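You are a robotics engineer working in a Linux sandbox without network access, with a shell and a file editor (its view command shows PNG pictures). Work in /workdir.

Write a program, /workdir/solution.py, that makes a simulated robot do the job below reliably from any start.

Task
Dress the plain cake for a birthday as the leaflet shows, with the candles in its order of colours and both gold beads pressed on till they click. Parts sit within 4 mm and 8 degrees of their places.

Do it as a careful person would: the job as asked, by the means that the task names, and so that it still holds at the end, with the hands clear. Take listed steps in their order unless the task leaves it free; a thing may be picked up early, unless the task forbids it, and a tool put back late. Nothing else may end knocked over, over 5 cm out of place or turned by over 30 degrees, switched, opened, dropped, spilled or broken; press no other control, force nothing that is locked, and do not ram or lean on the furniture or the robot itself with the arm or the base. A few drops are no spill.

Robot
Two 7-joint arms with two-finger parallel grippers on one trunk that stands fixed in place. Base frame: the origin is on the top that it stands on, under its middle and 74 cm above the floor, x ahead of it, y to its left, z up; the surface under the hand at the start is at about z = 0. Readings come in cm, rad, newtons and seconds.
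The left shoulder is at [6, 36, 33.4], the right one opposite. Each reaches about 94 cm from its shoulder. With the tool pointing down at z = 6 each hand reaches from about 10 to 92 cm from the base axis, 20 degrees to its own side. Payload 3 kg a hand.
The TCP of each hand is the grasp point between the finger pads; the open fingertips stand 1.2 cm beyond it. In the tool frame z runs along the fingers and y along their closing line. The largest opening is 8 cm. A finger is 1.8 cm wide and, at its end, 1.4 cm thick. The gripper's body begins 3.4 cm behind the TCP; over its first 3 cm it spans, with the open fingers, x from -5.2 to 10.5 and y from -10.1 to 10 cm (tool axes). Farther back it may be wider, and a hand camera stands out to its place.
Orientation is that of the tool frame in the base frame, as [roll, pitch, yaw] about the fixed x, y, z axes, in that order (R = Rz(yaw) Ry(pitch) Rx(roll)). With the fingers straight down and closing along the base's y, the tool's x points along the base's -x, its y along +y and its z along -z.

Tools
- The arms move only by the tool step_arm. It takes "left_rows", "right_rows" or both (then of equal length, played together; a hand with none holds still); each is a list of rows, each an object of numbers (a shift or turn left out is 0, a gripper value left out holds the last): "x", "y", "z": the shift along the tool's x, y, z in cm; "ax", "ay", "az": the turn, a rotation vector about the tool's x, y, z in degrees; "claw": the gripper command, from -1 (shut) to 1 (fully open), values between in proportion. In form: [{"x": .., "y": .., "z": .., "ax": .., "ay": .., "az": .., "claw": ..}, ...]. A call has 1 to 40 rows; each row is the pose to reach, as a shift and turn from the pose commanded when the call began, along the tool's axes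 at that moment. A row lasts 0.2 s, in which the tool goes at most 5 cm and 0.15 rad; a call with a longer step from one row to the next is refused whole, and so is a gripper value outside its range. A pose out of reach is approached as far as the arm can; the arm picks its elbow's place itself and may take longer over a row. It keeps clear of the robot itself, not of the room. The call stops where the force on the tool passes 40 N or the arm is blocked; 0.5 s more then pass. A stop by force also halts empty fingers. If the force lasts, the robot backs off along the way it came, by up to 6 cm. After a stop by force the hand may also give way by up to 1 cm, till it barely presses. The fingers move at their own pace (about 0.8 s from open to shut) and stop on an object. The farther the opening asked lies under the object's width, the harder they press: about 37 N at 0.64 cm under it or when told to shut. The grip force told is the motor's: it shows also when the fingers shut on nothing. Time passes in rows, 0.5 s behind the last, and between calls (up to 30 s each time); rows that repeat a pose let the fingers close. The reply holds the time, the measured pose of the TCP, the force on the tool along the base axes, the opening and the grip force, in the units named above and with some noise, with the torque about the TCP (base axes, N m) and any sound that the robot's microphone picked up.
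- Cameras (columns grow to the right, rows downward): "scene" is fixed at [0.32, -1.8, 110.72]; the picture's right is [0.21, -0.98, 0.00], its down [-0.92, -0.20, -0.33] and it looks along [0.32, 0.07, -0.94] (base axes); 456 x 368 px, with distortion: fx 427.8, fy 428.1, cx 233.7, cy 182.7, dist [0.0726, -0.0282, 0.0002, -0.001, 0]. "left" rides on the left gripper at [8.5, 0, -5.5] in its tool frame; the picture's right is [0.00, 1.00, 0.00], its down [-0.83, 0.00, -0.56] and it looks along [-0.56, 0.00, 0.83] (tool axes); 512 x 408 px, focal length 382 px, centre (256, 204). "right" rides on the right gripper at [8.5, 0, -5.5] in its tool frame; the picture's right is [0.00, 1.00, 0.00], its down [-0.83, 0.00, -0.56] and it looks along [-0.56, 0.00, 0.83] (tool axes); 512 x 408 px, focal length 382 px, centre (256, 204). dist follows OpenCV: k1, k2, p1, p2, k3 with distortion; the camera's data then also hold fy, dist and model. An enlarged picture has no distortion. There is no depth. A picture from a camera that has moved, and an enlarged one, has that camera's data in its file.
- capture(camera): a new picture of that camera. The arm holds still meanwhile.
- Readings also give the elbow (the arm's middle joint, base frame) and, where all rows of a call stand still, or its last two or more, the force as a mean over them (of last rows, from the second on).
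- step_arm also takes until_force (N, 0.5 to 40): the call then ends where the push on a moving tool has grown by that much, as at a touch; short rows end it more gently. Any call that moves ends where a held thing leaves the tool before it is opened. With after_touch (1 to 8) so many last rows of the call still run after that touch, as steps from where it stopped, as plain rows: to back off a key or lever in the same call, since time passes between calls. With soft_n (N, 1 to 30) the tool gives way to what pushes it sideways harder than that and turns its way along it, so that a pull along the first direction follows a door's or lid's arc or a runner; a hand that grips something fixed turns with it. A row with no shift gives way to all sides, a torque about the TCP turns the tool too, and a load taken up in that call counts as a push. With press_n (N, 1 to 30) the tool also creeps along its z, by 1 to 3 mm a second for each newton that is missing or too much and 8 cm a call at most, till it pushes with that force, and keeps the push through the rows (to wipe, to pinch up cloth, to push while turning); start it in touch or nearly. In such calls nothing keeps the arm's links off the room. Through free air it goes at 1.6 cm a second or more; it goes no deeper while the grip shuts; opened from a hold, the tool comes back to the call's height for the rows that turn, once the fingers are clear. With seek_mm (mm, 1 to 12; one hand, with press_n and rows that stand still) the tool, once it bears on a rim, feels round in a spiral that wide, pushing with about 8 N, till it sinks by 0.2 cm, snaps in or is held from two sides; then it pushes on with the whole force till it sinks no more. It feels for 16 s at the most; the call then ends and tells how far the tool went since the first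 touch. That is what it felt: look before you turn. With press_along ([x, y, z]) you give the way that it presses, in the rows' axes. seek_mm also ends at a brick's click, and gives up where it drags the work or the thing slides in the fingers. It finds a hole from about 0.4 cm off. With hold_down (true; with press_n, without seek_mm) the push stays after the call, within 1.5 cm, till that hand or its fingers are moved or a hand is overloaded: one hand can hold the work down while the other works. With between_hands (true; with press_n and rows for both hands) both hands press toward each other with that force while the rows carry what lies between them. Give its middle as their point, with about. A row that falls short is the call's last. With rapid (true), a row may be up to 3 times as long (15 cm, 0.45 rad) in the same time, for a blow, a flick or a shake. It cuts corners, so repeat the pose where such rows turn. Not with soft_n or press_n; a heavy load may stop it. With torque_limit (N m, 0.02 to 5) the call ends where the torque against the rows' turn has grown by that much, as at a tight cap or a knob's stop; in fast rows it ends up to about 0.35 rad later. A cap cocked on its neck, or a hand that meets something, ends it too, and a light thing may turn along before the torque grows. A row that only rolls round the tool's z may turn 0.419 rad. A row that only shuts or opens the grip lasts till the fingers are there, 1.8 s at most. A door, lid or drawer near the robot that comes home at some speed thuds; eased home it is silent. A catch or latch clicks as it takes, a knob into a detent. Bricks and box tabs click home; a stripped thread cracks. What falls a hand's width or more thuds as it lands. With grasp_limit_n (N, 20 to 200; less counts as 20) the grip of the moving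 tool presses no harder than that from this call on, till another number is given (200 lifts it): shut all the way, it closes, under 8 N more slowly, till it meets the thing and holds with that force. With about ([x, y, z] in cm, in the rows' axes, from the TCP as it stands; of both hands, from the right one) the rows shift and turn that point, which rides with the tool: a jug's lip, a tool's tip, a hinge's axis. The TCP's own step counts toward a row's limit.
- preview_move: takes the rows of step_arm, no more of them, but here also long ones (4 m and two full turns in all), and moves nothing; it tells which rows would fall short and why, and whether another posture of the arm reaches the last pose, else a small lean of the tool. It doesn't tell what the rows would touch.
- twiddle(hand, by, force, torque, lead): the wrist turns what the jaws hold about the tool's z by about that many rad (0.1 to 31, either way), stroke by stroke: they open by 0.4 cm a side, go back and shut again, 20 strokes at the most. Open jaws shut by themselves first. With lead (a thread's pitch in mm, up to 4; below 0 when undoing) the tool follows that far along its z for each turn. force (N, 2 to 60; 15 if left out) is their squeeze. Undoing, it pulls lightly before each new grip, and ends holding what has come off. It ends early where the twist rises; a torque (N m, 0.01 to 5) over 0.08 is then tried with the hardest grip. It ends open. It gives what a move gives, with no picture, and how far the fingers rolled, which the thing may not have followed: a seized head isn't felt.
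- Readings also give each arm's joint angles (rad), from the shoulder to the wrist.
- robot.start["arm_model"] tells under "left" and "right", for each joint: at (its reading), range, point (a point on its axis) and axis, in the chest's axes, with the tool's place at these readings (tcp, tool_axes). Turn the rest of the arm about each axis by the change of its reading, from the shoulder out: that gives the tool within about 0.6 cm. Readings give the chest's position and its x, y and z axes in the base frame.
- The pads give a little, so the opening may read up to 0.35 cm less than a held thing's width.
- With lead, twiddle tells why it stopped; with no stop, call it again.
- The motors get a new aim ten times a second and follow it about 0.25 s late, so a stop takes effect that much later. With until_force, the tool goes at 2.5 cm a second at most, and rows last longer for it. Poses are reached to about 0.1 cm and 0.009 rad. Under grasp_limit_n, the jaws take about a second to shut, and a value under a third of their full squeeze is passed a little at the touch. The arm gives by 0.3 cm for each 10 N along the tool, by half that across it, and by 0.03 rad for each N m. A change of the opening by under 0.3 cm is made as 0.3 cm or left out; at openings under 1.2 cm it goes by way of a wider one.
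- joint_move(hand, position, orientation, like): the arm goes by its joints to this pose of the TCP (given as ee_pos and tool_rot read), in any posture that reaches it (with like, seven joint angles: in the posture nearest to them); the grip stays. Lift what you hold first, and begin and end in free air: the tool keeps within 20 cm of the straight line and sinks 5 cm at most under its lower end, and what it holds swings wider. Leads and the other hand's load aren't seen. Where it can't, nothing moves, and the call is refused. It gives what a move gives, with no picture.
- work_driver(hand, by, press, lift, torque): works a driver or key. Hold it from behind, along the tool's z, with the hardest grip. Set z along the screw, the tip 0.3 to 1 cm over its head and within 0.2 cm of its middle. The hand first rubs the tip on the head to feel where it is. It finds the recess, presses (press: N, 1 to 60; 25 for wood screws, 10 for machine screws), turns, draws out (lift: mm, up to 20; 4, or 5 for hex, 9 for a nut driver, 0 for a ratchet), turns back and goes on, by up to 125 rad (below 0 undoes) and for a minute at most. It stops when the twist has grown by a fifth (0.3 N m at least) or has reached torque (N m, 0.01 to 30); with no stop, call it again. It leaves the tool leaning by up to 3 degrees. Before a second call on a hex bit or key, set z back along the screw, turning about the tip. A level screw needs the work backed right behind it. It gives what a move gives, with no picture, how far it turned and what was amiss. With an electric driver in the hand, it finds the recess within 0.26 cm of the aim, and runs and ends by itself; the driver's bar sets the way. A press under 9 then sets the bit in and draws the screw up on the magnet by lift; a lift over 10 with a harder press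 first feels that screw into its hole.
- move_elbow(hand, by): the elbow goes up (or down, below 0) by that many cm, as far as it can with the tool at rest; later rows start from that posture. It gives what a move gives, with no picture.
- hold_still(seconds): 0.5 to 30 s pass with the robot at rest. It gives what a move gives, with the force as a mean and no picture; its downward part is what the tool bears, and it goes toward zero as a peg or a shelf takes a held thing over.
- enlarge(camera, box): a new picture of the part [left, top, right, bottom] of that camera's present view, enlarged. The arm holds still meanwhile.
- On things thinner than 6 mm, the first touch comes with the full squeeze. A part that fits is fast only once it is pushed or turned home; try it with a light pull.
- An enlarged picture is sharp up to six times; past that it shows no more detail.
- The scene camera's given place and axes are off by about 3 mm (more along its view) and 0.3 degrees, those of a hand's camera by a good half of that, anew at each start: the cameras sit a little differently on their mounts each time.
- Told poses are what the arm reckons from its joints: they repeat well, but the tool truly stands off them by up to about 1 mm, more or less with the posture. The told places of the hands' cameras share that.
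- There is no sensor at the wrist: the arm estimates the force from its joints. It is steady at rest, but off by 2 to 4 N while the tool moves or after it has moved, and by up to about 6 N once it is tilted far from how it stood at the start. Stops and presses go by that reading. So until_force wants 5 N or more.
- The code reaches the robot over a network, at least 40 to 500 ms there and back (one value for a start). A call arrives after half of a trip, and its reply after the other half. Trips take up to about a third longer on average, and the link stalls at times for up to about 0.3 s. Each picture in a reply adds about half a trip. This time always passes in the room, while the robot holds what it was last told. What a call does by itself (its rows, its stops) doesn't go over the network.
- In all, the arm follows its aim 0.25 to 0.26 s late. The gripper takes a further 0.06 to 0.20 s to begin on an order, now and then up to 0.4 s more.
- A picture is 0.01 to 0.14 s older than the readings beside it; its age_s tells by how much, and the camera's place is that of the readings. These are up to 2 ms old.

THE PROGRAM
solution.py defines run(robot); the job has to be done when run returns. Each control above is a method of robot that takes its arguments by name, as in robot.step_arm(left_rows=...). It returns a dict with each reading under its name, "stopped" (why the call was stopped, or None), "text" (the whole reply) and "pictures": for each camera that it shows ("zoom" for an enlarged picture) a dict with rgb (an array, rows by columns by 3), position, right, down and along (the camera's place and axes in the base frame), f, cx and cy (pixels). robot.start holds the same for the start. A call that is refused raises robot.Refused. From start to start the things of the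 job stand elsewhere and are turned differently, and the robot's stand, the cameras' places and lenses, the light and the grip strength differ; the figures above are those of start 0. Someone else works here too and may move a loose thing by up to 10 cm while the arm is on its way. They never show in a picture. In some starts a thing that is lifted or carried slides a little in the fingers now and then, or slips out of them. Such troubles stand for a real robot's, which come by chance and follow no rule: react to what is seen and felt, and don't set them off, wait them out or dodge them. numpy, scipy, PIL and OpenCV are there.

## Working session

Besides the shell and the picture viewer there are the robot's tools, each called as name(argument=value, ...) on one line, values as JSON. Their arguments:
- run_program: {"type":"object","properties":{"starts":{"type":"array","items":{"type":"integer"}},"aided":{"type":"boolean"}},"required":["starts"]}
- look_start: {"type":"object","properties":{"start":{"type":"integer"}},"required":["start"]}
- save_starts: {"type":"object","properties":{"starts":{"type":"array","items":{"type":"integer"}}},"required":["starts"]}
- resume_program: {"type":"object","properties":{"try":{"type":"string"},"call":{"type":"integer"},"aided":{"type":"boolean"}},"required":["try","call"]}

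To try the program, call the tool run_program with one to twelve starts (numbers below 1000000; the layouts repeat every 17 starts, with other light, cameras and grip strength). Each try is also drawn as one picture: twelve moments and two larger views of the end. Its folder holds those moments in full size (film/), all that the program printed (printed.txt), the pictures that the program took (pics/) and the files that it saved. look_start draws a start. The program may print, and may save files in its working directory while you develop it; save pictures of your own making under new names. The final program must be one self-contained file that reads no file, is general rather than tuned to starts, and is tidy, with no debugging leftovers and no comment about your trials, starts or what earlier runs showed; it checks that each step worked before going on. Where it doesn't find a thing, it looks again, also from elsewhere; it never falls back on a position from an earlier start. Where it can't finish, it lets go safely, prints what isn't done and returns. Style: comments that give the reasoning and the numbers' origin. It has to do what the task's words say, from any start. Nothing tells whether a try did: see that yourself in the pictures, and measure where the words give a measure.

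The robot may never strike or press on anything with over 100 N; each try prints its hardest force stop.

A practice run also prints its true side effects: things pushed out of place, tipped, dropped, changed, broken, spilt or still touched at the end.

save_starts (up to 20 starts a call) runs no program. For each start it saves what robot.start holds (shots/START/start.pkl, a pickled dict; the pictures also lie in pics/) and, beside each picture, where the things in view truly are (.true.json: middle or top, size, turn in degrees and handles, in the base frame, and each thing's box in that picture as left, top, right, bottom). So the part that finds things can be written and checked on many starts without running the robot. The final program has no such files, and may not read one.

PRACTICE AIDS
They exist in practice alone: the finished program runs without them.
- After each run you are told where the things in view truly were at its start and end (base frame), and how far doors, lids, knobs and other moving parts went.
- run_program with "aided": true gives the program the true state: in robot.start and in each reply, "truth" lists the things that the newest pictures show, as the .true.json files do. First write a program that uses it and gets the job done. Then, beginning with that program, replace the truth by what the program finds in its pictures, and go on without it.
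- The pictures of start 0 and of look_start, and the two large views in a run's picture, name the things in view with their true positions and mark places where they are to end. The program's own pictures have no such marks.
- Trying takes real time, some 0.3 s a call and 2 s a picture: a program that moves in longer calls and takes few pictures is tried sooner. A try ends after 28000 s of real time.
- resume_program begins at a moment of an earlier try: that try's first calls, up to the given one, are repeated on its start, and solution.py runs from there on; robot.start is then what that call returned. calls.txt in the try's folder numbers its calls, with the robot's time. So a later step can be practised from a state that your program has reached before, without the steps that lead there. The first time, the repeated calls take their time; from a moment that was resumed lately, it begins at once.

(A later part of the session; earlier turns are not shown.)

```bash
cd /workdir && cat src/p4_parts.py src/p5_arm.py
```

```text
# ---------------------------------------------------------------- the things of the job
# All sizes are measured from the things. Each has z up and its origin under its middle, as it is to stand.

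# Colours as (log red / green, log green / blue), which light and shade leave nearly unchanged.
TINTS = {'white': (0, 0), 'gold': (0.25, 0.9), 'pink': (0.45, -0.15), 'teal': (-0.45, 0.03), 'wood': (0.13, 0.21),
         'red': (0.85, 0.07), 'yellow': (0.16, 0.97), 'green': (-0.75, 0.55), 'blue': (-0.57, -0.54),
         'purple': (0.31, -0.65)}
CANDLE_COLOURS = ('red', 'yellow', 'green', 'blue', 'purple')


def cake_top(solids=()):
    """The pink rings round the cake's holes, and what stands on it."""
    rings = [((*hole, 7.52), radius) for hole in POLE_HOLES + HOLDER_HOLES for radius in (0.83, 0.52)]
    return Shape((0, 0, CAKE_TOP), 0.08, 0.15, solids, circles=rings)


def rectangle(x0, x1, y0, y1, z):
    return [(x0, y0, z), (x1, y0, z), (x1, y1, z), (x0, y1, z), (x0, y0, z)]


POLE_PROFILE = [
    (0, 0, 0, 0), (0.1, 0, 0.5, 0), (0.3, 0.6, 0, 0), (0.3, 2.3, 0.3, 0), (0.75, 2.3, 0.6, 0), (0.75, 2.6, 0.6, 0),
    (0.3, 2.6, 0.3, 0), (0.3, 9.5, 0.3, 0), (0.65, 9.5, 0.6, 0), (0.65, 10.8, 0.6, 0), (0.3, 10.8, 0.3, 0),
    (0.3, 14.88, 0.3, 0), (0.18, 15, 0.5, 0), (0, 15, 0, 0)]
SLEEVE_PROFILE = [(0.36, 0, 1, 0), (0.65, 0, 0.7, 0), (0.65, 3, 0.7, 0), (0.36, 3, 1, 0), (0.36, 0, 1, 0)]
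# On both faces of the banner's web: its two long edges, and both edges of the printed frame but for the corners.
BANNER_LINES = [line for y in (-0.15, 0.15) for side in (-1, 1) for line in (
    *([(-x, y, 1.5 + side * z), (x, y, 1.5 + side * z)] for x, z in ((5.35, 1.5), (4.9, 1.295), (4.9, 1.195))),
    *([(side * x, y, 0.5), (side * x, y, 2.5)] for x in (5.22, 5.12)))]
# How much of the height of "HAPPY BIRTHDAY" is white, in tenths, at each millimetre from left to right.
BANNER_INK = np.array(list(
    '0599479925986994399656439975652378962000059968964994699699624996249956993799599638977972378852000'), float)
BEAD_PROFILE = [
    (0, 0.9, 0, 0), (0.33, 0.9, 0, 0), (0.33, 0, 2, 0), (0.6, 0, 0, 0), (0.815, 0.25, 0, 0), (0.855, 0.77, 0, 0),
    (0.845, 1.19, 0, 0), (0.62, 1.56, 0, 0), (0.2, 1.7, 0, 0), (0, 1.71, 0, 0)]
HOLDER_PROFILE = [
    (0, 0, 0, 0), (0.075, 0, 0.5, 0), (0.24, 0.55, 0, 0), (0.24, 2.11, 0.4, 0), (0.93, 2.11, 0, 0.03),
    (1.03, 2.11, 0.6, 0.03), (1.03, 2.41, 0.6, 0.03), (0.93, 2.41, 0, 0), (0.82, 2.41, 0.4, 0), (0.82, 3.7, 0.7, 0),
    (0.52, 3.7, 1, 0), (0.52, 2.41, 0, 0), (0, 2.41, 0, 0)]
CANDLE_PROFILE = [
    (0, 0, 0, 0), (0.4, 0, 0.5, 0), (0.48, 0.16, 0, 0.03), (0.465, 6.5, 0, 0.02), (0.12, 7.23, 0.3, 0),
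    (0.05, 7.23, 0, 0), (0.05, 7.83, 0.5, 0), (0, 7.83, 0, 0)]

# The cake's y points from the arc of holders to the banner. The holders' holes run from left to right.
CAKE_TOP = 7.5
POLE_HOLES = [(-6, 3.6), (6, 3.6)]
HOLDER_HOLES = [(6.2 * np.sin(a * DEG), -6.2 * np.cos(a * DEG)) for a in (-74, -37, 0, 37, 74)]
CAKE_BULK = Shape((0, 0, 3.75), 1, 1, [Lathe([(0, 0, 0, 0), (9.2, 0, 0, 0), (9.2, 7.5, 0, 0), (0, 7.5, 0, 0)])])
# The piped rosettes round its rim.
RIM_RADIUS = 8.55
ROSETTES = np.array([(RIM_RADIUS * np.cos(a), RIM_RADIUS * np.sin(a), 7.7, 0.7) for a in np.arange(0, 360, 5) * DEG])

# The blue tray with the tea towel is no part of the job, but parts may lie hard by it.
TRAY_HALF, TRAY_TOP, TOWEL_TOP = np.array([8.45, 7.5]), 4.0, 4.8
TRAY = Shape((0, 0, TRAY_TOP), 0.2, 0.3, [Block((*-TRAY_HALF + 0.3, 0), (*TRAY_HALF - 0.3, TRAY_TOP))], rough=0.05,
             chains=[[(*(TRAY_HALF - inset) * (x, y), TRAY_TOP) for inset in insets] for x, y in ((1, 1), (-1, -1))
                     for insets in ([(0, 1), (0, 2 * TRAY_HALF[1] - 1)], [(1, 0), (2 * TRAY_HALF[0] - 1, 0)])])

# The leaflet's sheet, from the middle of its lower edge: A3, with the frames of eight panels, leaning back.
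LEAFLET = Shape((0, 15, 0), 0.3, 0.5, rough=0.04, chains=[
    rectangle(-21, 21, 0, 29.7, 0), rectangle(-20, 20, 0.75, 26.75, 0), [(-20, 13.7, 0), (20, 13.7, 0)],
    *([(x, 0.75, 0), (x, 26.75, 0)] for x in (-10, 0, 10))])
LEAFLET_LEAN = 60 * DEG
# The middles of the five candles, from left to right, in its picture of the finished cake.
DRAWN_CANDLES = np.array([(2.64, 7.9, 0), (3.16, 6.9, 0), (4.4, 6.5, 0), (5.92, 6.5, 0), (7.12, 7.1, 0)])


class Grip(NamedTuple):
    """A way to hold a part, or a stack of them."""
    held: np.ndarray        # the part's pose in the tool frame
    width: np.ndarray       # the opening that the part leaves
    opening: np.ndarray     # the opening to come and go with
    cost: np.ndarray
    rough: np.ndarray       # whether the part may shift as the fingers shut, so that it can only be laid down again

    def at(self, index):
        return Grip(*(field[index] for field in self))


def side_grips(half_thickness, low, high):
    """Grips across a part, between two heights of it, with its axis at any angle in the plane of the pads.

    The pads have to lie on a good length of that stretch, and keep 1.5 mm off anything thicker beside it.
    """
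    middle = (low + high) / 2
    half = float(half_thickness(0.0, middle))
    plane = np.stack(np.meshgrid(np.arange(-3, 3.01, 0.1), np.arange(-4, 4, 0.05)), -1).reshape(-1, 2)
    bulges = plane[half_thickness(plane[:, 0], plane[:, 1] + middle) > half + 0.03]
    stretch = np.outer(np.arange(low, high, 0.04) - middle, (0, 1))
    offsets = np.stack(np.meshgrid(np.arange(-9, 10) * 0.1, np.arange(-3, 19) * 0.1), -1).reshape(-1, 1, 2)
    for angle in np.arange(0, 360, 10) * DEG:
        R = turn_y(angle)[::2, ::2]
        near, line = bulges @ R.T + offsets, stretch @ R.T + offsets
        fouled = ((np.abs(near[..., 0]) < PAD_HIGH[0] + 0.15) & (near[..., 1] < PAD_HIGH[1] + 0.15)).any(1)
        inset = np.minimum(line - PAD_LOW, PAD_HIGH - line).min(2)
        length, inset = 0.04 * (inset > 0.1).sum(1), inset.max(1)
        costs = 0.6 / np.clip(length, 0.1, 1.6) + 0.2 / np.clip(inset, 0.1, 0.8) + 0.05 * np.abs(offsets[:, 0, 0])
        costs[fouled | (length < 0.45) | (inset < 0.3)] = np.inf
        # The best offset, and ever shallower ones for where the table or a neighbour stops the fingertips early.
        outward = offsets[:, 0] @ np.array([(-0.7, 0.7), (0, 1), (0.5, 0.87)]).T
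        for best in {np.argmin(costs - weight * way) for way in outward.T for weight in (0, 0.4, 1.2, 5)}:
            if np.isfinite(costs[best]):
                x, z = offsets[best, 0]
                yield Grip(pose((x, 0, z), turn_y(angle)) @ pose(-EZ * middle), 2 * half,
                           2 * half + 1.1, costs[best], False)


def lathe_skin(lathe):
    """Points on the surface, 3 mm apart along the profile."""
    profile = np.stack([lathe.r, lathe.z], 1)
    r, z = np.vstack([along_line(a, b, 0.3)[1:] for a, b in zip(profile, profile[1:])]).T
    return (turn_z(np.arange(12) * np.pi / 6)[:, None] @ np.stack([r, 0 * r, z], 1)[..., None]).reshape(-1, 3) + lathe.at


def lathe_balls(lathe):
    heights = along_line(lathe.low[2], lathe.high[2], 0.4)
    radii = lathe.radius_at(heights[:, None] + np.linspace(-0.2, 0.2, 9)).max(1)
    heights = np.clip(heights, lathe.low[2] + 0.7 * radii, lathe.high[2] - 0.7 * radii)
    return np.column_stack([np.outer(heights, EZ) + lathe.at, radii])


class Kind:
    """A sort of round part.

    rests are the tilts (degrees) at which it stays put when loose, the handiest first, and leans those at which
    it may be propped; stretches are the (lowest, highest) heights to grip it at; the part goes entry cm deep
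    into or over what takes it; squeeze is in N; showy lists the places, from its centre, that may catch the eye;
    swivel is how many degrees it is expected to turn between the pads.
    """
    spins = pose(rotation=turn_z(np.arange(0, 360, 10) * DEG))
    round = True

    def __init__(self, name, colours, shape, rests, leans, stretches, entry, squeeze=25, showy=(), swivel=3):
        self.name, self.colours, self.shape, self.stretches = name, colours, shape, stretches
        self.rests, self.leans, self.entry, self.squeeze, self.swivel = rests, leans, entry, squeeze, swivel
        self.showy = np.array([(0, 0, 0), *showy], float)
        self.balls, self.skin = self.make_hull()
        # Gleams and blur move the outline of so small a thing by a tenth of a millimetre or so.
        shape.size_doubt = 0.02

    def make_hull(self):
        return lathe_balls(self.shape.solids[0]), lathe_skin(self.shape.solids[0])

    def make_grips(self):
        def half_thickness(aside, height):
            return np.sqrt(np.maximum(self.shape.solids[0].radius_at(height) ** 2 - aside ** 2, 0))
        return [grip for stretch in self.stretches for grip in side_grips(half_thickness, *stretch)]

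    def grips(self):
        """All grips in which the part keeps off the gripper's body."""
        grips = Grip(*map(np.array, zip(*self.make_grips())))
        room = room_to_hand(apply(grips.held, self.balls[:, :3]), 0, HAND[2:]) - self.balls[:, 3]
        return grips.at(room.min(1) > 0.2)

    def between_pads(self, held, margin=0.0):
        """The least and greatest y of what lies between the pads, widened by a margin, of a part held so."""
        x, y, z = np.moveaxis(apply(held.astype(np.float32), self.skin.astype(np.float32)), -1, 0)
        inside = (np.abs(x) < PAD_HIGH[0] + margin) & (z < PAD_HIGH[1] + margin)
        return np.where(inside, y, 9).min(-1), np.where(inside, y, -9).max(-1)

    def centred(self, held):
        """Where the fingers push a part to as they shut."""
        return shifted(held, -EY * np.mean(self.between_pads(held)))

    def rough_grips(self, T, count):
        """Grips drawn at random, from any side and also off the fingers' middle, for a part in a tight spot."""
        draw = np.random.default_rng(count).uniform
        roll, aside = 30 * DEG * draw(-1, 1, count) ** 3, 3 * draw(-1, 1, count) ** 3
        R = tool_rotation(draw(0, 2 * np.pi, count), draw(-45, 25, count) * DEG)
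        R = R @ Rotation.from_rotvec(np.outer(roll, EX)).as_matrix()
        cores = self.cores()[draw(0, len(self.cores()), count).astype(int)]
        offsets = np.stack([draw(-0.55, 0.55, count), aside, draw(0.1, 0.85, count)], 1)
        held = pose(offsets, np.swapaxes(R, 1, 2)) @ pose(-apply(T, cores)) @ T
        (low, high), opening = self.between_pads(held), 2 * np.abs(self.between_pads(held, 0.25)).max(0) + 0.7
        cost = 2 * (high - low) / (high - low).min() + np.abs(low + high) + 2 * np.abs(roll) + norm(offsets[:, ::2], axis=1)
        grips = Grip(held, high - low, np.maximum(opening, 1.3), cost, np.ones(count, bool))
        return grips.at((opening < 7.9) & (high - low < 4))

    def cores(self):
        """Points on the axis that a rough grip has to enclose."""
        return np.outer(np.mean(self.stretches, 1), EZ)

    def resting(self, place, azimuth, tilt):
        return self.standing_on(place, turn_z(azimuth) @ (turn_y(tilt) if self.round else turn(EX * tilt)))

    def heading(self, T):
        """The azimuth with which resting() comes nearest to this pose."""
        return np.arctan2(*T[1::-1, 2 if self.round else 0])

    def standing_on(self, place, R):
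        """The pose, turned so, with its centre over a place and its lowest point on it."""
        return pose(place - R @ self.shape.centre * (1, 1, 0) - EZ * (self.skin @ R[2]).min(), R)

    def squared(self, T):
        """A round part's pose, spun about its axis so that its y is level."""
        if not self.round:
            return T
        return pose(T[:3, 3], turn_z(np.arctan2(T[1, 2], T[0, 2])) @ turn_y(angle_between(T[:3, 2], EZ)))


class BannerKind(Kind):
    """Two sleeves, 12 cm apart along x, and a web between them."""
    spins = pose(rotation=turn_z(np.array([0, np.pi])))
    round = False

    def make_hull(self):
        sleeves = self.shape.solids[:2]
        web = np.array([(x, 0, z, 0.25) for x in np.linspace(-5, 5, 15) for z in (0.3, 1.5, 2.7)])
        faces = [(x, y, z) for x in np.linspace(-5.3, 5.3, 22) for y in (-0.15, 0.15) for z in np.linspace(0, 3, 6)]
        return np.vstack([*map(lathe_balls, sleeves), web]), np.vstack([*map(lathe_skin, sleeves), faces])

    def cores(self):
        return np.array([(x, 0, z) for x in (-6, 6) for z in (0.8, 1.5, 2.2)], float)

    def make_grips(self):
        def half_thickness(aside, height):
            return 0.15 + 0 * (aside + height)
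        grips = [grip for stretch in self.stretches for grip in side_grips(half_thickness, *stretch)
                 if abs(grip.held[2, 2]) > 0.7]
        # Lying flat, it is taken by a sleeve's ends: the web would buckle if squeezed edge to edge.
        for x, lean, tilt, depth in itertools.product((-6.3, 6.3), range(0, 360, 15), (-90, 90), (0.5, 0.7, 0.85)):
            held = pose(EZ * depth, turn_y(lean * DEG) @ turn(EX * tilt * DEG)) @ pose((-x, 0, -1.5))
            grips.append(Grip(held, 3, 4, 1 + depth, False))
        return grips


POLE = Kind('pole', ['gold'], Shape((0, 0, 7.5), 0.08, 0.2, [Lathe(POLE_PROFILE)]),
            rests=[90], leans=[0, 80, 100], stretches=[(11.8, 14.8), (5, 8)], entry=2.3,
            showy=[(0, 0, 2.65), (0, 0, -5)])
BANNER = BannerKind('banner', ['pink'], Shape(
    (0, 0, 1.5), 0.1, 0.2, [Lathe(SLEEVE_PROFILE, (x, 0, 0)) for x in (-6, 6)] + [
        Block((-5.4, -0.15, 0), (5.4, 0.15, 3))], chains=BANNER_LINES),
    rests=[0, 90], leans=[15, 75], stretches=[(1.3, 2.9), (0.1, 1.7)], entry=4.2, showy=[(6, 0, 0)])
# The squeeze has to pass the 25 N that a push fit may take on to the bead. Gripped so hard it hardly turns, and it is
# so round that a picture would not tell.
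BEAD = Kind('bead', ['gold'], Shape((0, 0, 0.85), 0.04, 0.08, [Lathe(BEAD_PROFILE)]),
            rests=[0, 88, 124, 180], leans=[], stretches=[(0.3, 1.2)], entry=0.85, squeeze=37, swivel=0.3)
HOLDER = Kind('holder', ['white'], Shape((0, 0, 1.85), 0.07, 0.12, [Lathe(HOLDER_PROFILE)]),
              rests=[100, 180], leans=[0, 25, 50, 75, 125, 150], stretches=[(2.45, 3.7), (0.55, 2.1)], entry=2.11)
CANDLE = Kind('candle', CANDLE_COLOURS, Shape((0, 0, 3.6), 0.1, 0.15, [Lathe(CANDLE_PROFILE)]),
              rests=[90], leans=[0, 70, 110], stretches=[(4, 6.4), (0.3, 2.7)], entry=1.3)


class Board:
    """One of the two boards that the parts come on: its racks (their middles in y) and what stands in them."""
    PLATE = (-12.5, -12, 0), (12.5, 12, 0.8)

    def __init__(self, racks, kind, slots, holes=(), pegs=()):
        self.kind, self.slots = kind, np.array(slots, float)
        self.racks = [((-11, y - 1.5, 0.8), (11, y + 1.5, 3.2)) for y in racks]
        self.pegs = np.reshape([(x, y, z, 0.35) for x, y in pegs for z in (1, 1.5, 2)], (-1, 4))
        blocks = [Block(*rack) for rack in self.racks]
        outlines = [rectangle(low[0], high[0], low[1], high[1], high[2]) for low, high in [self.PLATE] + self.racks]
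        self.shape = Shape((0, 0, 0.8), 0.25, 0.4, blocks, outlines, [((x, y, 3.2), 0.33) for x, y in holes])


BOARDS = (Board([7], POLE, [(x, 7, 0.9) for x in (-5, 5)], pegs=[(-6, -1), (6, -1)]),
          Board([4, -6], CANDLE, [(4.4 * k, 4, 0.8) for k in range(-2, 3)], [(4.4 * k, -6) for k in range(-2, 3)]))


# ---------------------------------------------------------------- one arm

# Edges of the fully open finger on the +y side that its camera sees, in the tool frame.
FINGER_EDGES = [np.array(chain) for chain in (
    [(0.73, 5.48, 1.05), (0.73, 5.01, 1.05), (0.58, 4, 1.14), (0.26, 4, 1.16)],
    [(-0.2, 4, 1.16), (-0.52, 4.01, 1.16), (-0.72, 4, 1.05), (-0.87, 4, 0.82), (-0.89, 4, 0.5)],
    [(-0.88, 4, 0.05), (-0.88, 4.01, -0.59)],
    [(0.87, 4.94, 0.81), (0.88, 4.94, -0.57)],
    [(0.88, 5.42, 0.78), (0.87, 5.44, -0.34)])]
FINGERS = Shape((0, 0, 0), 0.06, 0.08, chains=FINGER_EDGES + [chain * (1, -1, 1) for chain in FINGER_EDGES])


class Arm:
    """One arm with its gripper and camera."""

    def __init__(self, robot, side):
        self.robot, self.side = robot, side
        self.part = self.grip = self.held = None     # what it carries, how, and its estimate in the tool frame
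        self.setbacks = 0                            # steps that have failed in this grip
        self.clicks = 0                              # how many have been heard during its calls
        self.mount, self.finger_views = MOUNT, []
        self.read(robot.start)
        self.plain = self.view_of(robot.start['pictures'][side])
        self.calibrate(self.plain)

    def read(self, reply):
        def reading(name):
            return np.array(reply[f'{self.side}_{name}'], float)
        self.tool = pose(reading('ee_pos'), Rotation.from_euler('xyz', reading('tool_rot')).as_matrix())
        self.joints, self.force, self.opening = reading('joint angles'), reading('wrist_force'), reading('gripper_width')
        return reply

    def call(self, control, **arguments):
        try:
            reply = control(**arguments)
        except self.robot.Refused as refusal:
            raise Trouble(f'the {self.side} arm refused: {refusal}') from refusal
        self.clicks += bool(re.search(r'heard.*(snap|click)', reply['text']))
        return self.read(reply)

    def rest(self):
        return self.call(self.robot.hold_still, seconds=0.5)

    def joint_move(self, joints):
        """Returns the reply, or None if the robot refuses."""
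        tool = forward(self.side, joints)[0]
        with contextlib.suppress(Trouble):
            return self.call(self.robot.joint_move, hand=self.side, like=joints.tolist(), position=tool[:3, 3].tolist(),
                             orientation=Rotation.from_matrix(tool[:3, :3]).as_euler('xyz').tolist())
        return None

    def swing(self, joints):
        """To these joint angles, through free air. A way that is refused as a whole is tried in halves."""
        start, reply = self.joints, self.joint_move(joints)
        if reply is None and apart(self.side, start, joints) > 12:
            self.swing((start + joints) / 2)
            return self.swing(joints)
        # Rows may come closer to the robot itself than a move by the joints, but the arm then picks its own posture.
        reply = reply or self.glide(forward(self.side, joints)[0], guard=12)
        if 'left the tool' in (reply['stopped'] or ''):
            raise Trouble(f'the {self.side} hand has lost hold')
        if reply['stopped']:
            joints = self.joints
            self.joint_move(start)
        if reply['stopped'] or apart(self.side, self.joints, joints) > 4:
            raise Blocked(self.side, joints)

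    def is_at(self, tool):
        return norm(apply(self.tool - tool, 8 * np.eye(3)), axis=1).max() < 0.8

    def glide(self, target, step=2.0, guard=None):
        """Straight to a pose, step cm a row, stopping at guard N. Returns the reply.

        The rows count from the commanded pose but are worked out from the measured one, so the arm's lag cancels.
        """
        change = inverse(self.tool) @ target
        move = np.concatenate([change[:3, 3], Rotation.from_matrix(change[:3, :3]).as_rotvec() / DEG])
        count = int(np.clip(np.ceil(max(norm(move[:3]) / step, norm(move[3:]) / 4)), 1, 39))
        rows = [dict(zip(('x', 'y', 'z', 'ax', 'ay', 'az'), (move * min(i / count, 1)).tolist()))
                for i in range(1, count + 2)]
        limit = {'until_force': guard} if guard else {}
        return self.call(self.robot.step_arm, **{f'{self.side}_rows': rows}, **limit)

    def reach(self, target, step=2.0, guard=10):
        """The same, where nothing should be in the way."""
        reply = self.glide(target, step, guard)
        if reply['stopped'] or norm(self.tool[:3, 3] - target[:3, 3]) > 0.3:
            raise Trouble(f'the {self.side} hand fell short')

    def rise(self, height):
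        self.glide(shifted(self.tool, EZ * height), 1.0)

    def withdraw(self, stance):
        """Back to free air by the planned way, from wherever on that way the hand is."""
        below = stance.tool[2, 3] + stance.rise - self.tool[2, 3]
        if below > 0:
            self.rise(below)
        self.glide(shifted(self.tool, stance.away * max(1 + min(below, 0) / (stance.away[2] + 1e-9), 0)))

    def open_to(self, opening):
        if abs(opening - self.opening) > 0.15:
            self.call(self.robot.step_arm, **{f'{self.side}_rows': [{'claw': float(opening) / 4 - 1}] * 2})

    def shut_on(self, part, grip):
        """Shuts the fingers and tells by their opening whether they hold the part as planned."""
        self.call(self.robot.step_arm, **{f'{self.side}_rows': [{'claw': -1.0}] * 3}, grasp_limit_n=part.kind.squeeze)
        if grip.rough:
            grip = grip._replace(held=part.kind.centred(grip.held), width=max(self.opening, 0.5))
        # The pads give, so the opening may read up to 0.35 cm less than the part's width.
        if not -min(0.35, grip.width / 2) < self.opening - grip.width < 0.25:
            raise Trouble(f'the fingers did not close on the {part.kind.name} as planned')
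        # The pads leave it free only to shift between them and to turn about their closing line.
        self.part, self.grip, self.setbacks = part, grip, 0
        self.held = Estimate.about(part.kind.shape, grip.held, (0.06, 0.02, 0.06),
                                   np.array([0.5, part.kind.swivel, 0.5]) * DEG, PADS)

    def let_go(self, opening):
        """Opens the fingers and returns the part, placed where it was."""
        part, self.part = self.part, None
        part.estimate = self.held.moved(self.tool)
        self.open_to(opening)
        return part

    def has_lost(self):
        return self.part is not None and self.opening < self.grip.width / 2

    def load_balls(self):
        return moved_balls(self.held.T, self.part.kind.balls) if self.part else np.zeros((0, 4))

    def body(self):
        """The arm as something in the other arm's way."""
        balls = np.vstack([forward(self.side, self.joints)[1], moved_balls(self.tool, self.load_balls())])
        return hand_world(self.tool, self.opening) + World(balls=balls)

    def screen(self):
        return Shape((0, 0, -5), 1, 1, [Block(*box) for box in hand_boxes(self.opening)[:8]]), self.tool

    def view_of(self, picture):
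        axes = Rotation.from_matrix(np.column_stack([picture[k] for k in ('right', 'down', 'along')])).as_matrix()
        # The camera's told place is a steadier reading of the tool's than ee_pos.
        self.tool = pose(picture['position'], axes) @ inverse(MOUNT)
        return View(picture['rgb'], self.tool @ self.mount, picture['f'], (picture['cx'] - 0.5, picture['cy'] - 0.5),
                    [self.screen()])

    def outlook(self):
        """The camera as it stands now, for working out what it would show."""
        return View(self.plain.rgb, self.tool @ self.mount, self.plain.f, self.plain.middle)

    def picture(self, points=None, margin=0.0):
        """A new view; enlarged round the points, with that margin in cm, where this gains detail."""
        if points is not None:
            plain = self.outlook()
            pixels, border = plain.project(points), margin * plain.pixels_per_cm(np.mean(points, 0))
            low, high = (np.clip(p, 0, plain.size) for p in (pixels.min(0) - border, pixels.max(0) + border))
            size = plain.size * max(((high - low) / plain.size).max(), 1 / 5)
            if size[0] < 0.8 * plain.size[0]:
                low = np.clip((low + high - size) / 2, 0, plain.size - size)
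                box = np.round([*low, *(low + size)]).astype(int).tolist()
                return self.view_of(self.robot.enlarge(camera=self.side, box=box)['pictures']['zoom'])
        return self.view_of(self.robot.capture(camera=self.side)['pictures'][self.side])

    def calibrate(self, view):
        """Finds how the camera sits on its mount from the open fingers in this and earlier plain views."""
        if self.opening < 7.9 or len(self.finger_views) >= 4:
            return
        own = View(view.rgb, MOUNT, view.f, view.middle)
        # The camera may sit 6 mm off its told place, more than the edges are apart, so many guesses are tried.
        guesses = [Estimate.about(FINGERS, pose((x, 0, z)), 0.15, 0.25 * DEG)
                   for x, z in itertools.product(np.linspace(-0.6, 0.6, 5), repeat=2)]
        fit = max(best_fits(guesses, own, len(guesses)), key=lambda fit: fit.support)
        # Laid on the wrong edges, the model gets a support of about a half.
        if fit.support > 0.64:
            self.finger_views.append(own)
            self.mount = inverse(Estimate.about(FINGERS, fit.T, 0.15, 0.25 * DEG).fitted(self.finger_views).T) @ MOUNT
```

```bash
cd /workdir && cat src/p6_scene.py
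```

```text
# ---------------------------------------------------------------- the scene

# The robot's two pedestals and shoulders, and the mast between them.
FIXTURES = World(
    [Prism(pose((6, y, 0)), *box) for y in (36, -36) for box in (
        ((-16, -9.8, 0), (1, 9.8, 3)), ((-16, -7.4, 0), (7.4, 7.4, 10), 7.4), ((-6, -6, 0), (6, 6, 26), 6))]
    + [Prism(np.eye(4), *box) for box in (((-5.5, -5.5, 0), (5.5, 5.5, 9), 5.5), ((-11, -3, 7), (8.4, 3, 11.5)),
                                          ((-3, -3, 0), (3, 3, 115), 3))],
    [(6, y, z, r) for y in (36, -36) for z, r in ((26, 8), (33.4, 10))])


def tints(rgb):
    logs = np.log(np.asarray(rgb, np.float32) + 6)
    return logs[..., :2] - logs[..., 1:]


def tint_at(view, points):
    """The median colour at those of the points that the view shows."""
    pixels = view.project(points)
    column, row = np.round(pixels[view.shows(pixels)]).astype(int).T
    return np.median(tints(view.rgb[row, column]), 0) if len(row) else np.array(TINTS['wood'])


def nearest_colour(tint, colours):
    return min(colours, key=lambda colour: norm(tint - TINTS[colour]))


def colour_mask(view, colour):
    """Pixels whose colour lies within 30 degrees of the named one's hue and is not washed out."""
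    tint = tints(cv2.GaussianBlur(view.rgb, (0, 0), 0.8))
    along = tint @ unit(TINTS[colour])
    return (along > 0.14) & (along > np.cos(30 * DEG) * norm(tint, axis=2))


def patches(view, colour, height, gap):
    """The rectangles round large patches of a colour at a height, bridging gaps of so many cm: (pose, half sizes)."""
    mask = cv2.morphologyEx(colour_mask(view, colour).astype(np.uint8), cv2.MORPH_OPEN, np.ones((2, 2), np.uint8))
    count, labels = cv2.connectedComponents(cv2.dilate(mask, None, iterations=int(gap * view.f / view.eye[2] / 2)))
    found = []
    for label in range(1, count):
        points = view.on_level(np.argwhere((labels == label) & (mask > 0))[:, ::-1], height)
        middle, size, angle = cv2.minAreaRect(points[:, :2].astype(np.float32))
        if max(size) > 12 and len(points) > 300:
            found.append((pose((*middle, 0), turn_z(angle * DEG)), np.array(size) / 2))
    return sorted(found, key=lambda patch: -patch[1].prod())


def rosette_ring(view):
    """Where a ring of pink as wide as the cake's rim shows best."""
    cell = 0.25
    x, y = np.meshgrid(*(np.arange(-40, 40, cell) + view.eye[i] for i in (0, 1)))
    pixels = view.project(np.stack([x, y, np.full_like(x, 8.0)], -1)).astype(np.float32)
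    tint = tints(view.rgb)
    pink = cv2.remap(np.clip(tint[..., 0] - tint[..., 1], 0, 0.3), pixels, None, cv2.INTER_LINEAR)
    off_ring = np.abs(np.hypot(*np.mgrid[-44:45, -44:45]) * cell - RIM_RADIUS)
    ring, beside = off_ring < 0.4, (off_ring > 0.9) & (off_ring < 1.5)
    score = cv2.filter2D(pink, -1, ring / ring.sum() - beside / beside.sum())
    best = np.unravel_index(np.argmax(score), score.shape)
    return np.array([x[best], y[best], 0])


def standing_out(view, colour, scale):
    """How much more each place has of a colour than its surroundings; scale is in pixels per cm."""
    near, around = cv2.GaussianBlur(view.rgb, (0, 0), 0.2 * scale), cv2.medianBlur(view.rgb, 2 * int(3 * scale) + 1)
    if colour == 'white':
        # On wood and on the boards alike, white shows in whichever channel the ground lacks most.
        gain = np.log((near.min(2) + 6.0) / (around.min(2) + 6.0))
        return np.minimum(gain, 3 * (norm(tints(around), axis=2) - norm(tints(near), axis=2)) + 0.1)
    near, around, hue = tints(near), tints(around), unit(TINTS[colour])
    return np.minimum((near - around) @ hue, 2 * near @ hue - norm(near, axis=2))


def uprightness(view, banner):
    """How much better the banner's words match their pattern the right way up than upside down, from -1 to 1."""
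    def strokes(ink):
        return unit(ink - cv2.blur(ink[None], (9, 1))[0])

    side = np.sign(apply(inverse(banner.T), view.eye)[1])
    x, z = np.meshgrid(np.linspace(-4.8, 4.8, len(BANNER_INK)), np.linspace(0.9, 2.1, 13))
    seen = []
    for shift in np.linspace(-0.2, 0.2, 9):
        points = apply(banner.T, np.stack([shift - side * x, 0 * x + side * 0.15, z], -1))
        green = cv2.remap(view.rgb[..., 1].astype(float), view.project(points).astype(np.float32), None, cv2.INTER_LINEAR)
        seen.append(strokes(green.mean(0)))
    return (seen @ strokes(BANNER_INK)).max() - (seen @ strokes(BANNER_INK[::-1])).max()


# How far a thing that is nudged over a surface may shift and turn.
NUDGED = (0.3, 0.3, 0.03), np.array([1.5, 1.5, 4]) * DEG


class Thing:
    """Something whose pose is followed from picture to picture. sway tells about which axes it can turn."""

    def __init__(self, estimate, sway=np.ones(3)):
        self.estimate, self.sway, self.eye = estimate, sway, np.zeros(3)

    def follow(self, view, screens, stray=None):
        """Updates the pose from a new view and tells whether the thing is there.

        The arm's own error changes with its posture, by up to a millimetre, so a view from elsewhere loosens what is
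        known. stray holds the (shift, tilt) sigmas of a second guess, for a thing that has been nudged.
        """
        drift = 0.01 + 0.06 * min(norm(view.eye - self.eye) / 20, 1)
        guesses = [self.estimate.loosened(drift, drift * 3 * DEG * self.sway).favoured(0.5)]
        guesses += [self.estimate.loosened(stray[0], stray[1] * self.sway).favoured(0)] if stray else []
        fit = best_fits(guesses, view, 2, screens)[0]
        if fit.support < 0.4:
            return False
        self.estimate, self.eye = fit, view.eye
        return True


class Part(Thing):
    def __init__(self, kind, colour, estimate, racked=False):
        super().__init__(estimate)
        self.kind, self.colour, self.racked = kind, colour, racked
        self.place, self.failures, self.clicked = None, 0, False
        self.origin, self.crowded = estimate.T, True     # where it was picked up, and whether that was a tight spot

    def balls(self):
        return moved_balls(self.estimate.T, self.kind.balls)


class Scene:
    """What is known of the things on the table. A part that is being carried is not among them."""

    def __init__(self, camera):
        self.cake = self.leaflet = self.tray = None
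        self.camera, self.boards, self.parts, self.barred = camera, {}, [], []

    def world(self, without=None):
        # The leaflet's stand nearly touches the wall, 13 cm behind the sheet's middle.
        wall = self.leaflet.centre[0] + 12 if self.leaflet else 64
        prisms = [Prism(np.eye(4), (wall, -150, 0), (wall + 30, 150, 150))]
        balls = [(*self.camera, 7)] + [part.balls() for part in self.parts if part is not without]
        if self.tray is not None:
            prisms += [Prism(self.tray, (*-TRAY_HALF + inset, 0), (*TRAY_HALF - inset, top), 1.2)
                       for inset, top in ((0, TRAY_TOP), (1, TOWEL_TOP))]
        if self.leaflet:
            prisms.append(Prism(self.leaflet.T, (-21.5, -1, -16), (21.5, 30.7, 0.3)))
        else:
            prisms.append(Prism(np.eye(4), (30, -70, 0), (76, 70, 27)))
        if self.cake:
            foot = pose(self.cake.estimate.centre * (1, 1, 0))
            prisms += [Prism(foot, (-r, -r, 0), (r, r, top), r) for r, top in ((9.4, CAKE_TOP), (11.8, 0.5))]
            balls.append(moved_balls(foot, ROSETTES))
        for board, T in self.boards.items():
            prisms += [Prism(T, *box) for box in [board.PLATE] + board.racks]
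            balls.append(moved_balls(T, board.pegs))
        return FIXTURES + World(prisms, np.vstack(balls), self.barred)

    def screens(self, without=None):
        out = [(part.kind.shape, part.estimate.T) for part in self.parts if part is not without]
        out += [(board.shape, T) for board, T in self.boards.items()]
        out += [(TRAY, self.tray)] if self.tray is not None else []
        return out + ([(CAKE_BULK, self.cake.estimate.T)] if self.cake else [])

    def is_taken(self, centre, without=None):
        return any(norm(part.estimate.centre - centre) < 1 for part in self.parts if part is not without)

    def surface(self, place):
        """The point of the topmost surface at this x and y."""
        probe = place * (1, 1, 0) + np.outer(np.arange(0.05, 30, 0.1), EZ)
        return probe[np.argmax(self.world().room_to_prisms(probe, 1) > 0)] - 0.05 * EZ

    def settled(self, estimate, kind):
        """A loose part's estimate, told that its lowest point lies on what is under it. That fixes its distance."""
        tilt = angle_between(estimate.T[:3, 2], EZ)
        rest = min(np.array(kind.rests) * DEG, key=lambda rest: abs(rest - tilt))
        # A bead shows its tilt only to some 5 degrees, but it has few ways to rest.
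        if kind is BEAD and abs(rest - tilt) < 12 * DEG:
            R = turn_z(kind.heading(estimate.T)) @ turn_y(rest)
            estimate = Estimate.about(kind.shape, pose(estimate.centre - R @ kind.shape.centre, R), (0.04, 0.04, 0.15),
                                      np.array([0.3, 0.3, 2]) * DEG)
        skin = apply(estimate.T, kind.skin)
        floor = np.zeros(len(skin))
        for prism in self.world().prisms:
            # Only tops that are level and surely under the point count: their edges are known to 3 mm.
            over = skin * (1, 1, 0) + EZ * prism.high[2] + 0.3 * np.array([EX, -EX, EY, -EY])[:, None]
            under = (prism.distance(over.reshape(-1, 3)) < 0.01).reshape(4, -1).all(0)
            floor = np.where(under & (prism.high[2] < skin[:, 2] + 0.5), np.maximum(floor, prism.high[2]), floor)
        lowest = np.argmin(skin[:, 2] - floor)
        if abs(skin[lowest, 2] - floor[lowest]) > 0.45:
            return estimate
        return estimate.with_point_at(skin[lowest], floor[lowest], 0.04)

    def grounded(self, part):
        """A part's pose, raised if the pictures put it a little into what it lies on."""
        T, world = part.estimate.T, self.world(without=part)
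        lifts = np.arange(0, 0.5, 0.02)
        clear = world.room_to_prisms(apply(T, part.kind.skin) + lifts[:, None, None] * EZ, 1).min(1) > 0
        return T if part.racked else shifted(T, EZ * max(lifts[np.argmax(clear)] - 0.02, 0))

    def fit_cake(self, view, middle):
        """Lays the pattern of holes over the cake at every turn. What is on the cake has moved with it."""
        seated = [part for part in self.parts if part.place]
        shape = cake_top([Lathe(solid.profile, solid.at + apply(inverse(self.cake.estimate.T), part.estimate.T[:3, 3]))
                          for part in seated for solid in part.kind.shape.solids[:2]])
        guesses = [Estimate.about(shape, pose(middle, turn_z(yaw)), (0.25, 0.25, 0.1), (0.002, 0.002, 3 * DEG))
                   for yaw in np.arange(0, 360, 4) * DEG]
        fit = best_fits(guesses, view, 6)[0]
        if fit.support > 0.34:
            for part in seated:
                part.estimate = part.estimate.moved(fit.T @ inverse(self.cake.estimate.T)).loosened(0.1)
            self.cake = Thing(Estimate(cake_top(), fit.T, fit.spread), sway=EZ)
        return fit.support > 0.34

    def fit_board(self, view, T):
        """Finds which board a patch is and how it is turned. Returns that board, or None."""
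        fits = []
        for board, quarter in itertools.product(BOARDS, range(4)):
            guess = Estimate.about(board.shape, T @ pose(rotation=turn_z(quarter * np.pi / 2)), (0.4, 0.4, 0.05),
                                   (0.001, 0.001, 2 * DEG))
            fits.append((best_fits([guess], view, 1)[0], board))
        fit, board = max(fits, key=lambda entry: entry[0].evidence)
        if fit.support < 0.45:
            return None
        self.boards[board] = fit.T
        return board

    def take_stock(self, view, board):
        """Notes what stands in a board's rack."""
        fit = Estimate.about(board.shape, self.boards[board], (0.15, 0.15, 0.05), (0.001, 0.001, DEG)).fitted([view])
        self.boards[board] = fit.T
        self.parts = [part for part in self.parts if not (part.racked and part.kind is board.kind)]
        for slot in apply(fit.T, board.slots):
            guess = Estimate.about(board.kind.shape, pose(slot), (0.1, 0.1, 0.05), (DEG, DEG, 0), pivot=slot + EZ)
            found = best_fits([guess], view, 1, self.screens())[0]
            tint = tint_at(view, apply(found.T, np.outer(np.linspace(4, 6, 9), EZ)))
            if found.support > 0.4 and nearest_colour(tint, TINTS) != 'teal':
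                self.parts.append(Part(board.kind, nearest_colour(tint, board.kind.colours), found, racked=True))

    def fit_tray(self, view, T):
        guesses = [Estimate.about(TRAY, T @ pose(rotation=turn_z(yaw)), (0.3, 0.3, 0.05), (0.001, 0.001, 2 * DEG))
                   for yaw in (0, np.pi / 2)]
        self.tray = best_fits(guesses, view, 2)[0].T

    def spots(self, view, colour, cake_weight):
        """Places that stand out in a colour and are not accounted for, the likeliest first."""
        scale = view.f / view.eye[2]
        score = standing_out(view, colour, scale).astype(np.float32)
        rows, columns = np.mgrid[:score.shape[0]:4, :score.shape[1]:4]
        ground = view.on_level(np.stack([columns, rows], -1).reshape(-1, 2), 2)
        covered = view.screens[0][0].hides(view.screens[0][1], ground, view.eye)
        covered = cv2.dilate(covered.reshape(rows.shape).astype(np.uint8), None, iterations=3).ravel() > 0
        tall = World([prism for prism in self.world().prisms
                      if prism in FIXTURES.prisms or prism.high[2] > 3.5 and prism.half[2] != CAKE_TOP / 2])
        for share in np.linspace(0, 0.5, 12):
            covered |= tall.room_to_prisms(ground + share * (view.eye - ground), 1) < 0.5
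        weight = np.where(covered, 0, 1.0)
        if self.cake:
            # The cake and its foil are full of gleams and pink, so they come last.
            for height in (0, 4, 8):
                level = view.eye + (ground - view.eye) * (view.eye[2] - height) / (view.eye[2] - 2)
                on_cake = norm((level - self.cake.estimate.centre)[:, :2], axis=1) < (9.6 if height else 12)
                weight[on_cake] = np.minimum(weight[on_cake], cake_weight)
        score *= cv2.resize(weight.reshape(rows.shape), score.shape[::-1], interpolation=cv2.INTER_NEAREST)
        while True:
            for ball in np.vstack([part.balls() for part in self.parts] + [np.zeros((0, 4))]):
                middle = np.round(view.project(ball[:3])).astype(int).tolist()
                cv2.circle(score, middle, int((ball[3] + 0.35) * view.pixels_per_cm(ball[:3])) + 1, 0, -1)
            peak = np.unravel_index(np.argmax(score), score.shape)
            if score[peak] < 0.07:
                return
            labels = cv2.connectedComponents(cv2.dilate((score > 0.4 * score[peak]).astype(np.uint8), None))[1]
            patch = labels == labels[peak]
            middle = np.array(cv2.minAreaRect(np.argwhere(patch)[:, ::-1].astype(np.float32))[0])
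            score[cv2.dilate(patch.astype(np.uint8), None, iterations=2) > 0] = 0
            for height in (CAKE_TOP, 3.2, 0.8, 0):
                place = self.surface(view.on_level(middle, height + 1.3))
                if place[2] > height - 0.1:
                    yield place
                    break

    def identify(self, view, kind, place, part=None):
        """The poses in which a loose part near this place may lie, each unlike the others, the likeliest first."""
        def guess(T, tilt, shift):
            sway = np.array([1, 1, 0]) * (10 if tilt in kind.leans or kind is HOLDER else 3) + EZ * 8
            # An upright bead shows no hole, so it has fewer edges to speak for it.
            favour = 0.7 if kind is BEAD and tilt == 0 else 0
            return Estimate.about(kind.shape, T, (shift, shift, 0.35), sway * DEG).favoured(favour)

        guesses, screens = [], self.screens(part)
        for tilt, showy in itertools.product(kind.rests + kind.leans, kind.showy):
            count = np.clip(9 * kind.shape.reach * (np.sin(tilt * DEG) if kind.round else 1), 1, 60)
            for azimuth in np.linspace(0, 2 * np.pi, int(round(max(count, 18 * np.sin(tilt * DEG)))), endpoint=False):
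                T = kind.resting(place, azimuth, tilt * DEG)
                guesses.append(guess(shifted(T, -T[:3, :3] @ showy * (1, 1, 0)), tilt, 0.5))
        fits = best_fits(guesses, view, 14, screens)
        # With place and heading now known closely, each rest gets another chance, as does the pose known before.
        # A long part's sides agree wherever it is laid along its length, so it is tried all along.
        place, heading = self.surface(fits[0].centre), kind.heading(fits[0].T)
        slides = np.arange(-4, 4.1, 0.8) if kind.shape.reach > 3 else [0]
        guesses = [guess(kind.resting(place + slide * direction(heading, np.pi / 2), heading + turned, tilt * DEG),
                         tilt, 0.2) for tilt in kind.rests for turned in (0, np.pi) for slide in slides]
        guesses += [part.estimate.loosened(0.2, 3 * DEG).favoured(0)] if part else []
        rivals = []
        for fit in sorted(fits + best_fits(guesses, view, 6, screens), key=lambda fit: -fit.evidence):
            if all(angle_between(fit.T[:3, 2], rival.T[:3, 2]) > 15 * DEG for rival in rivals):
                rivals.append(fit)
        return rivals[:5]
```

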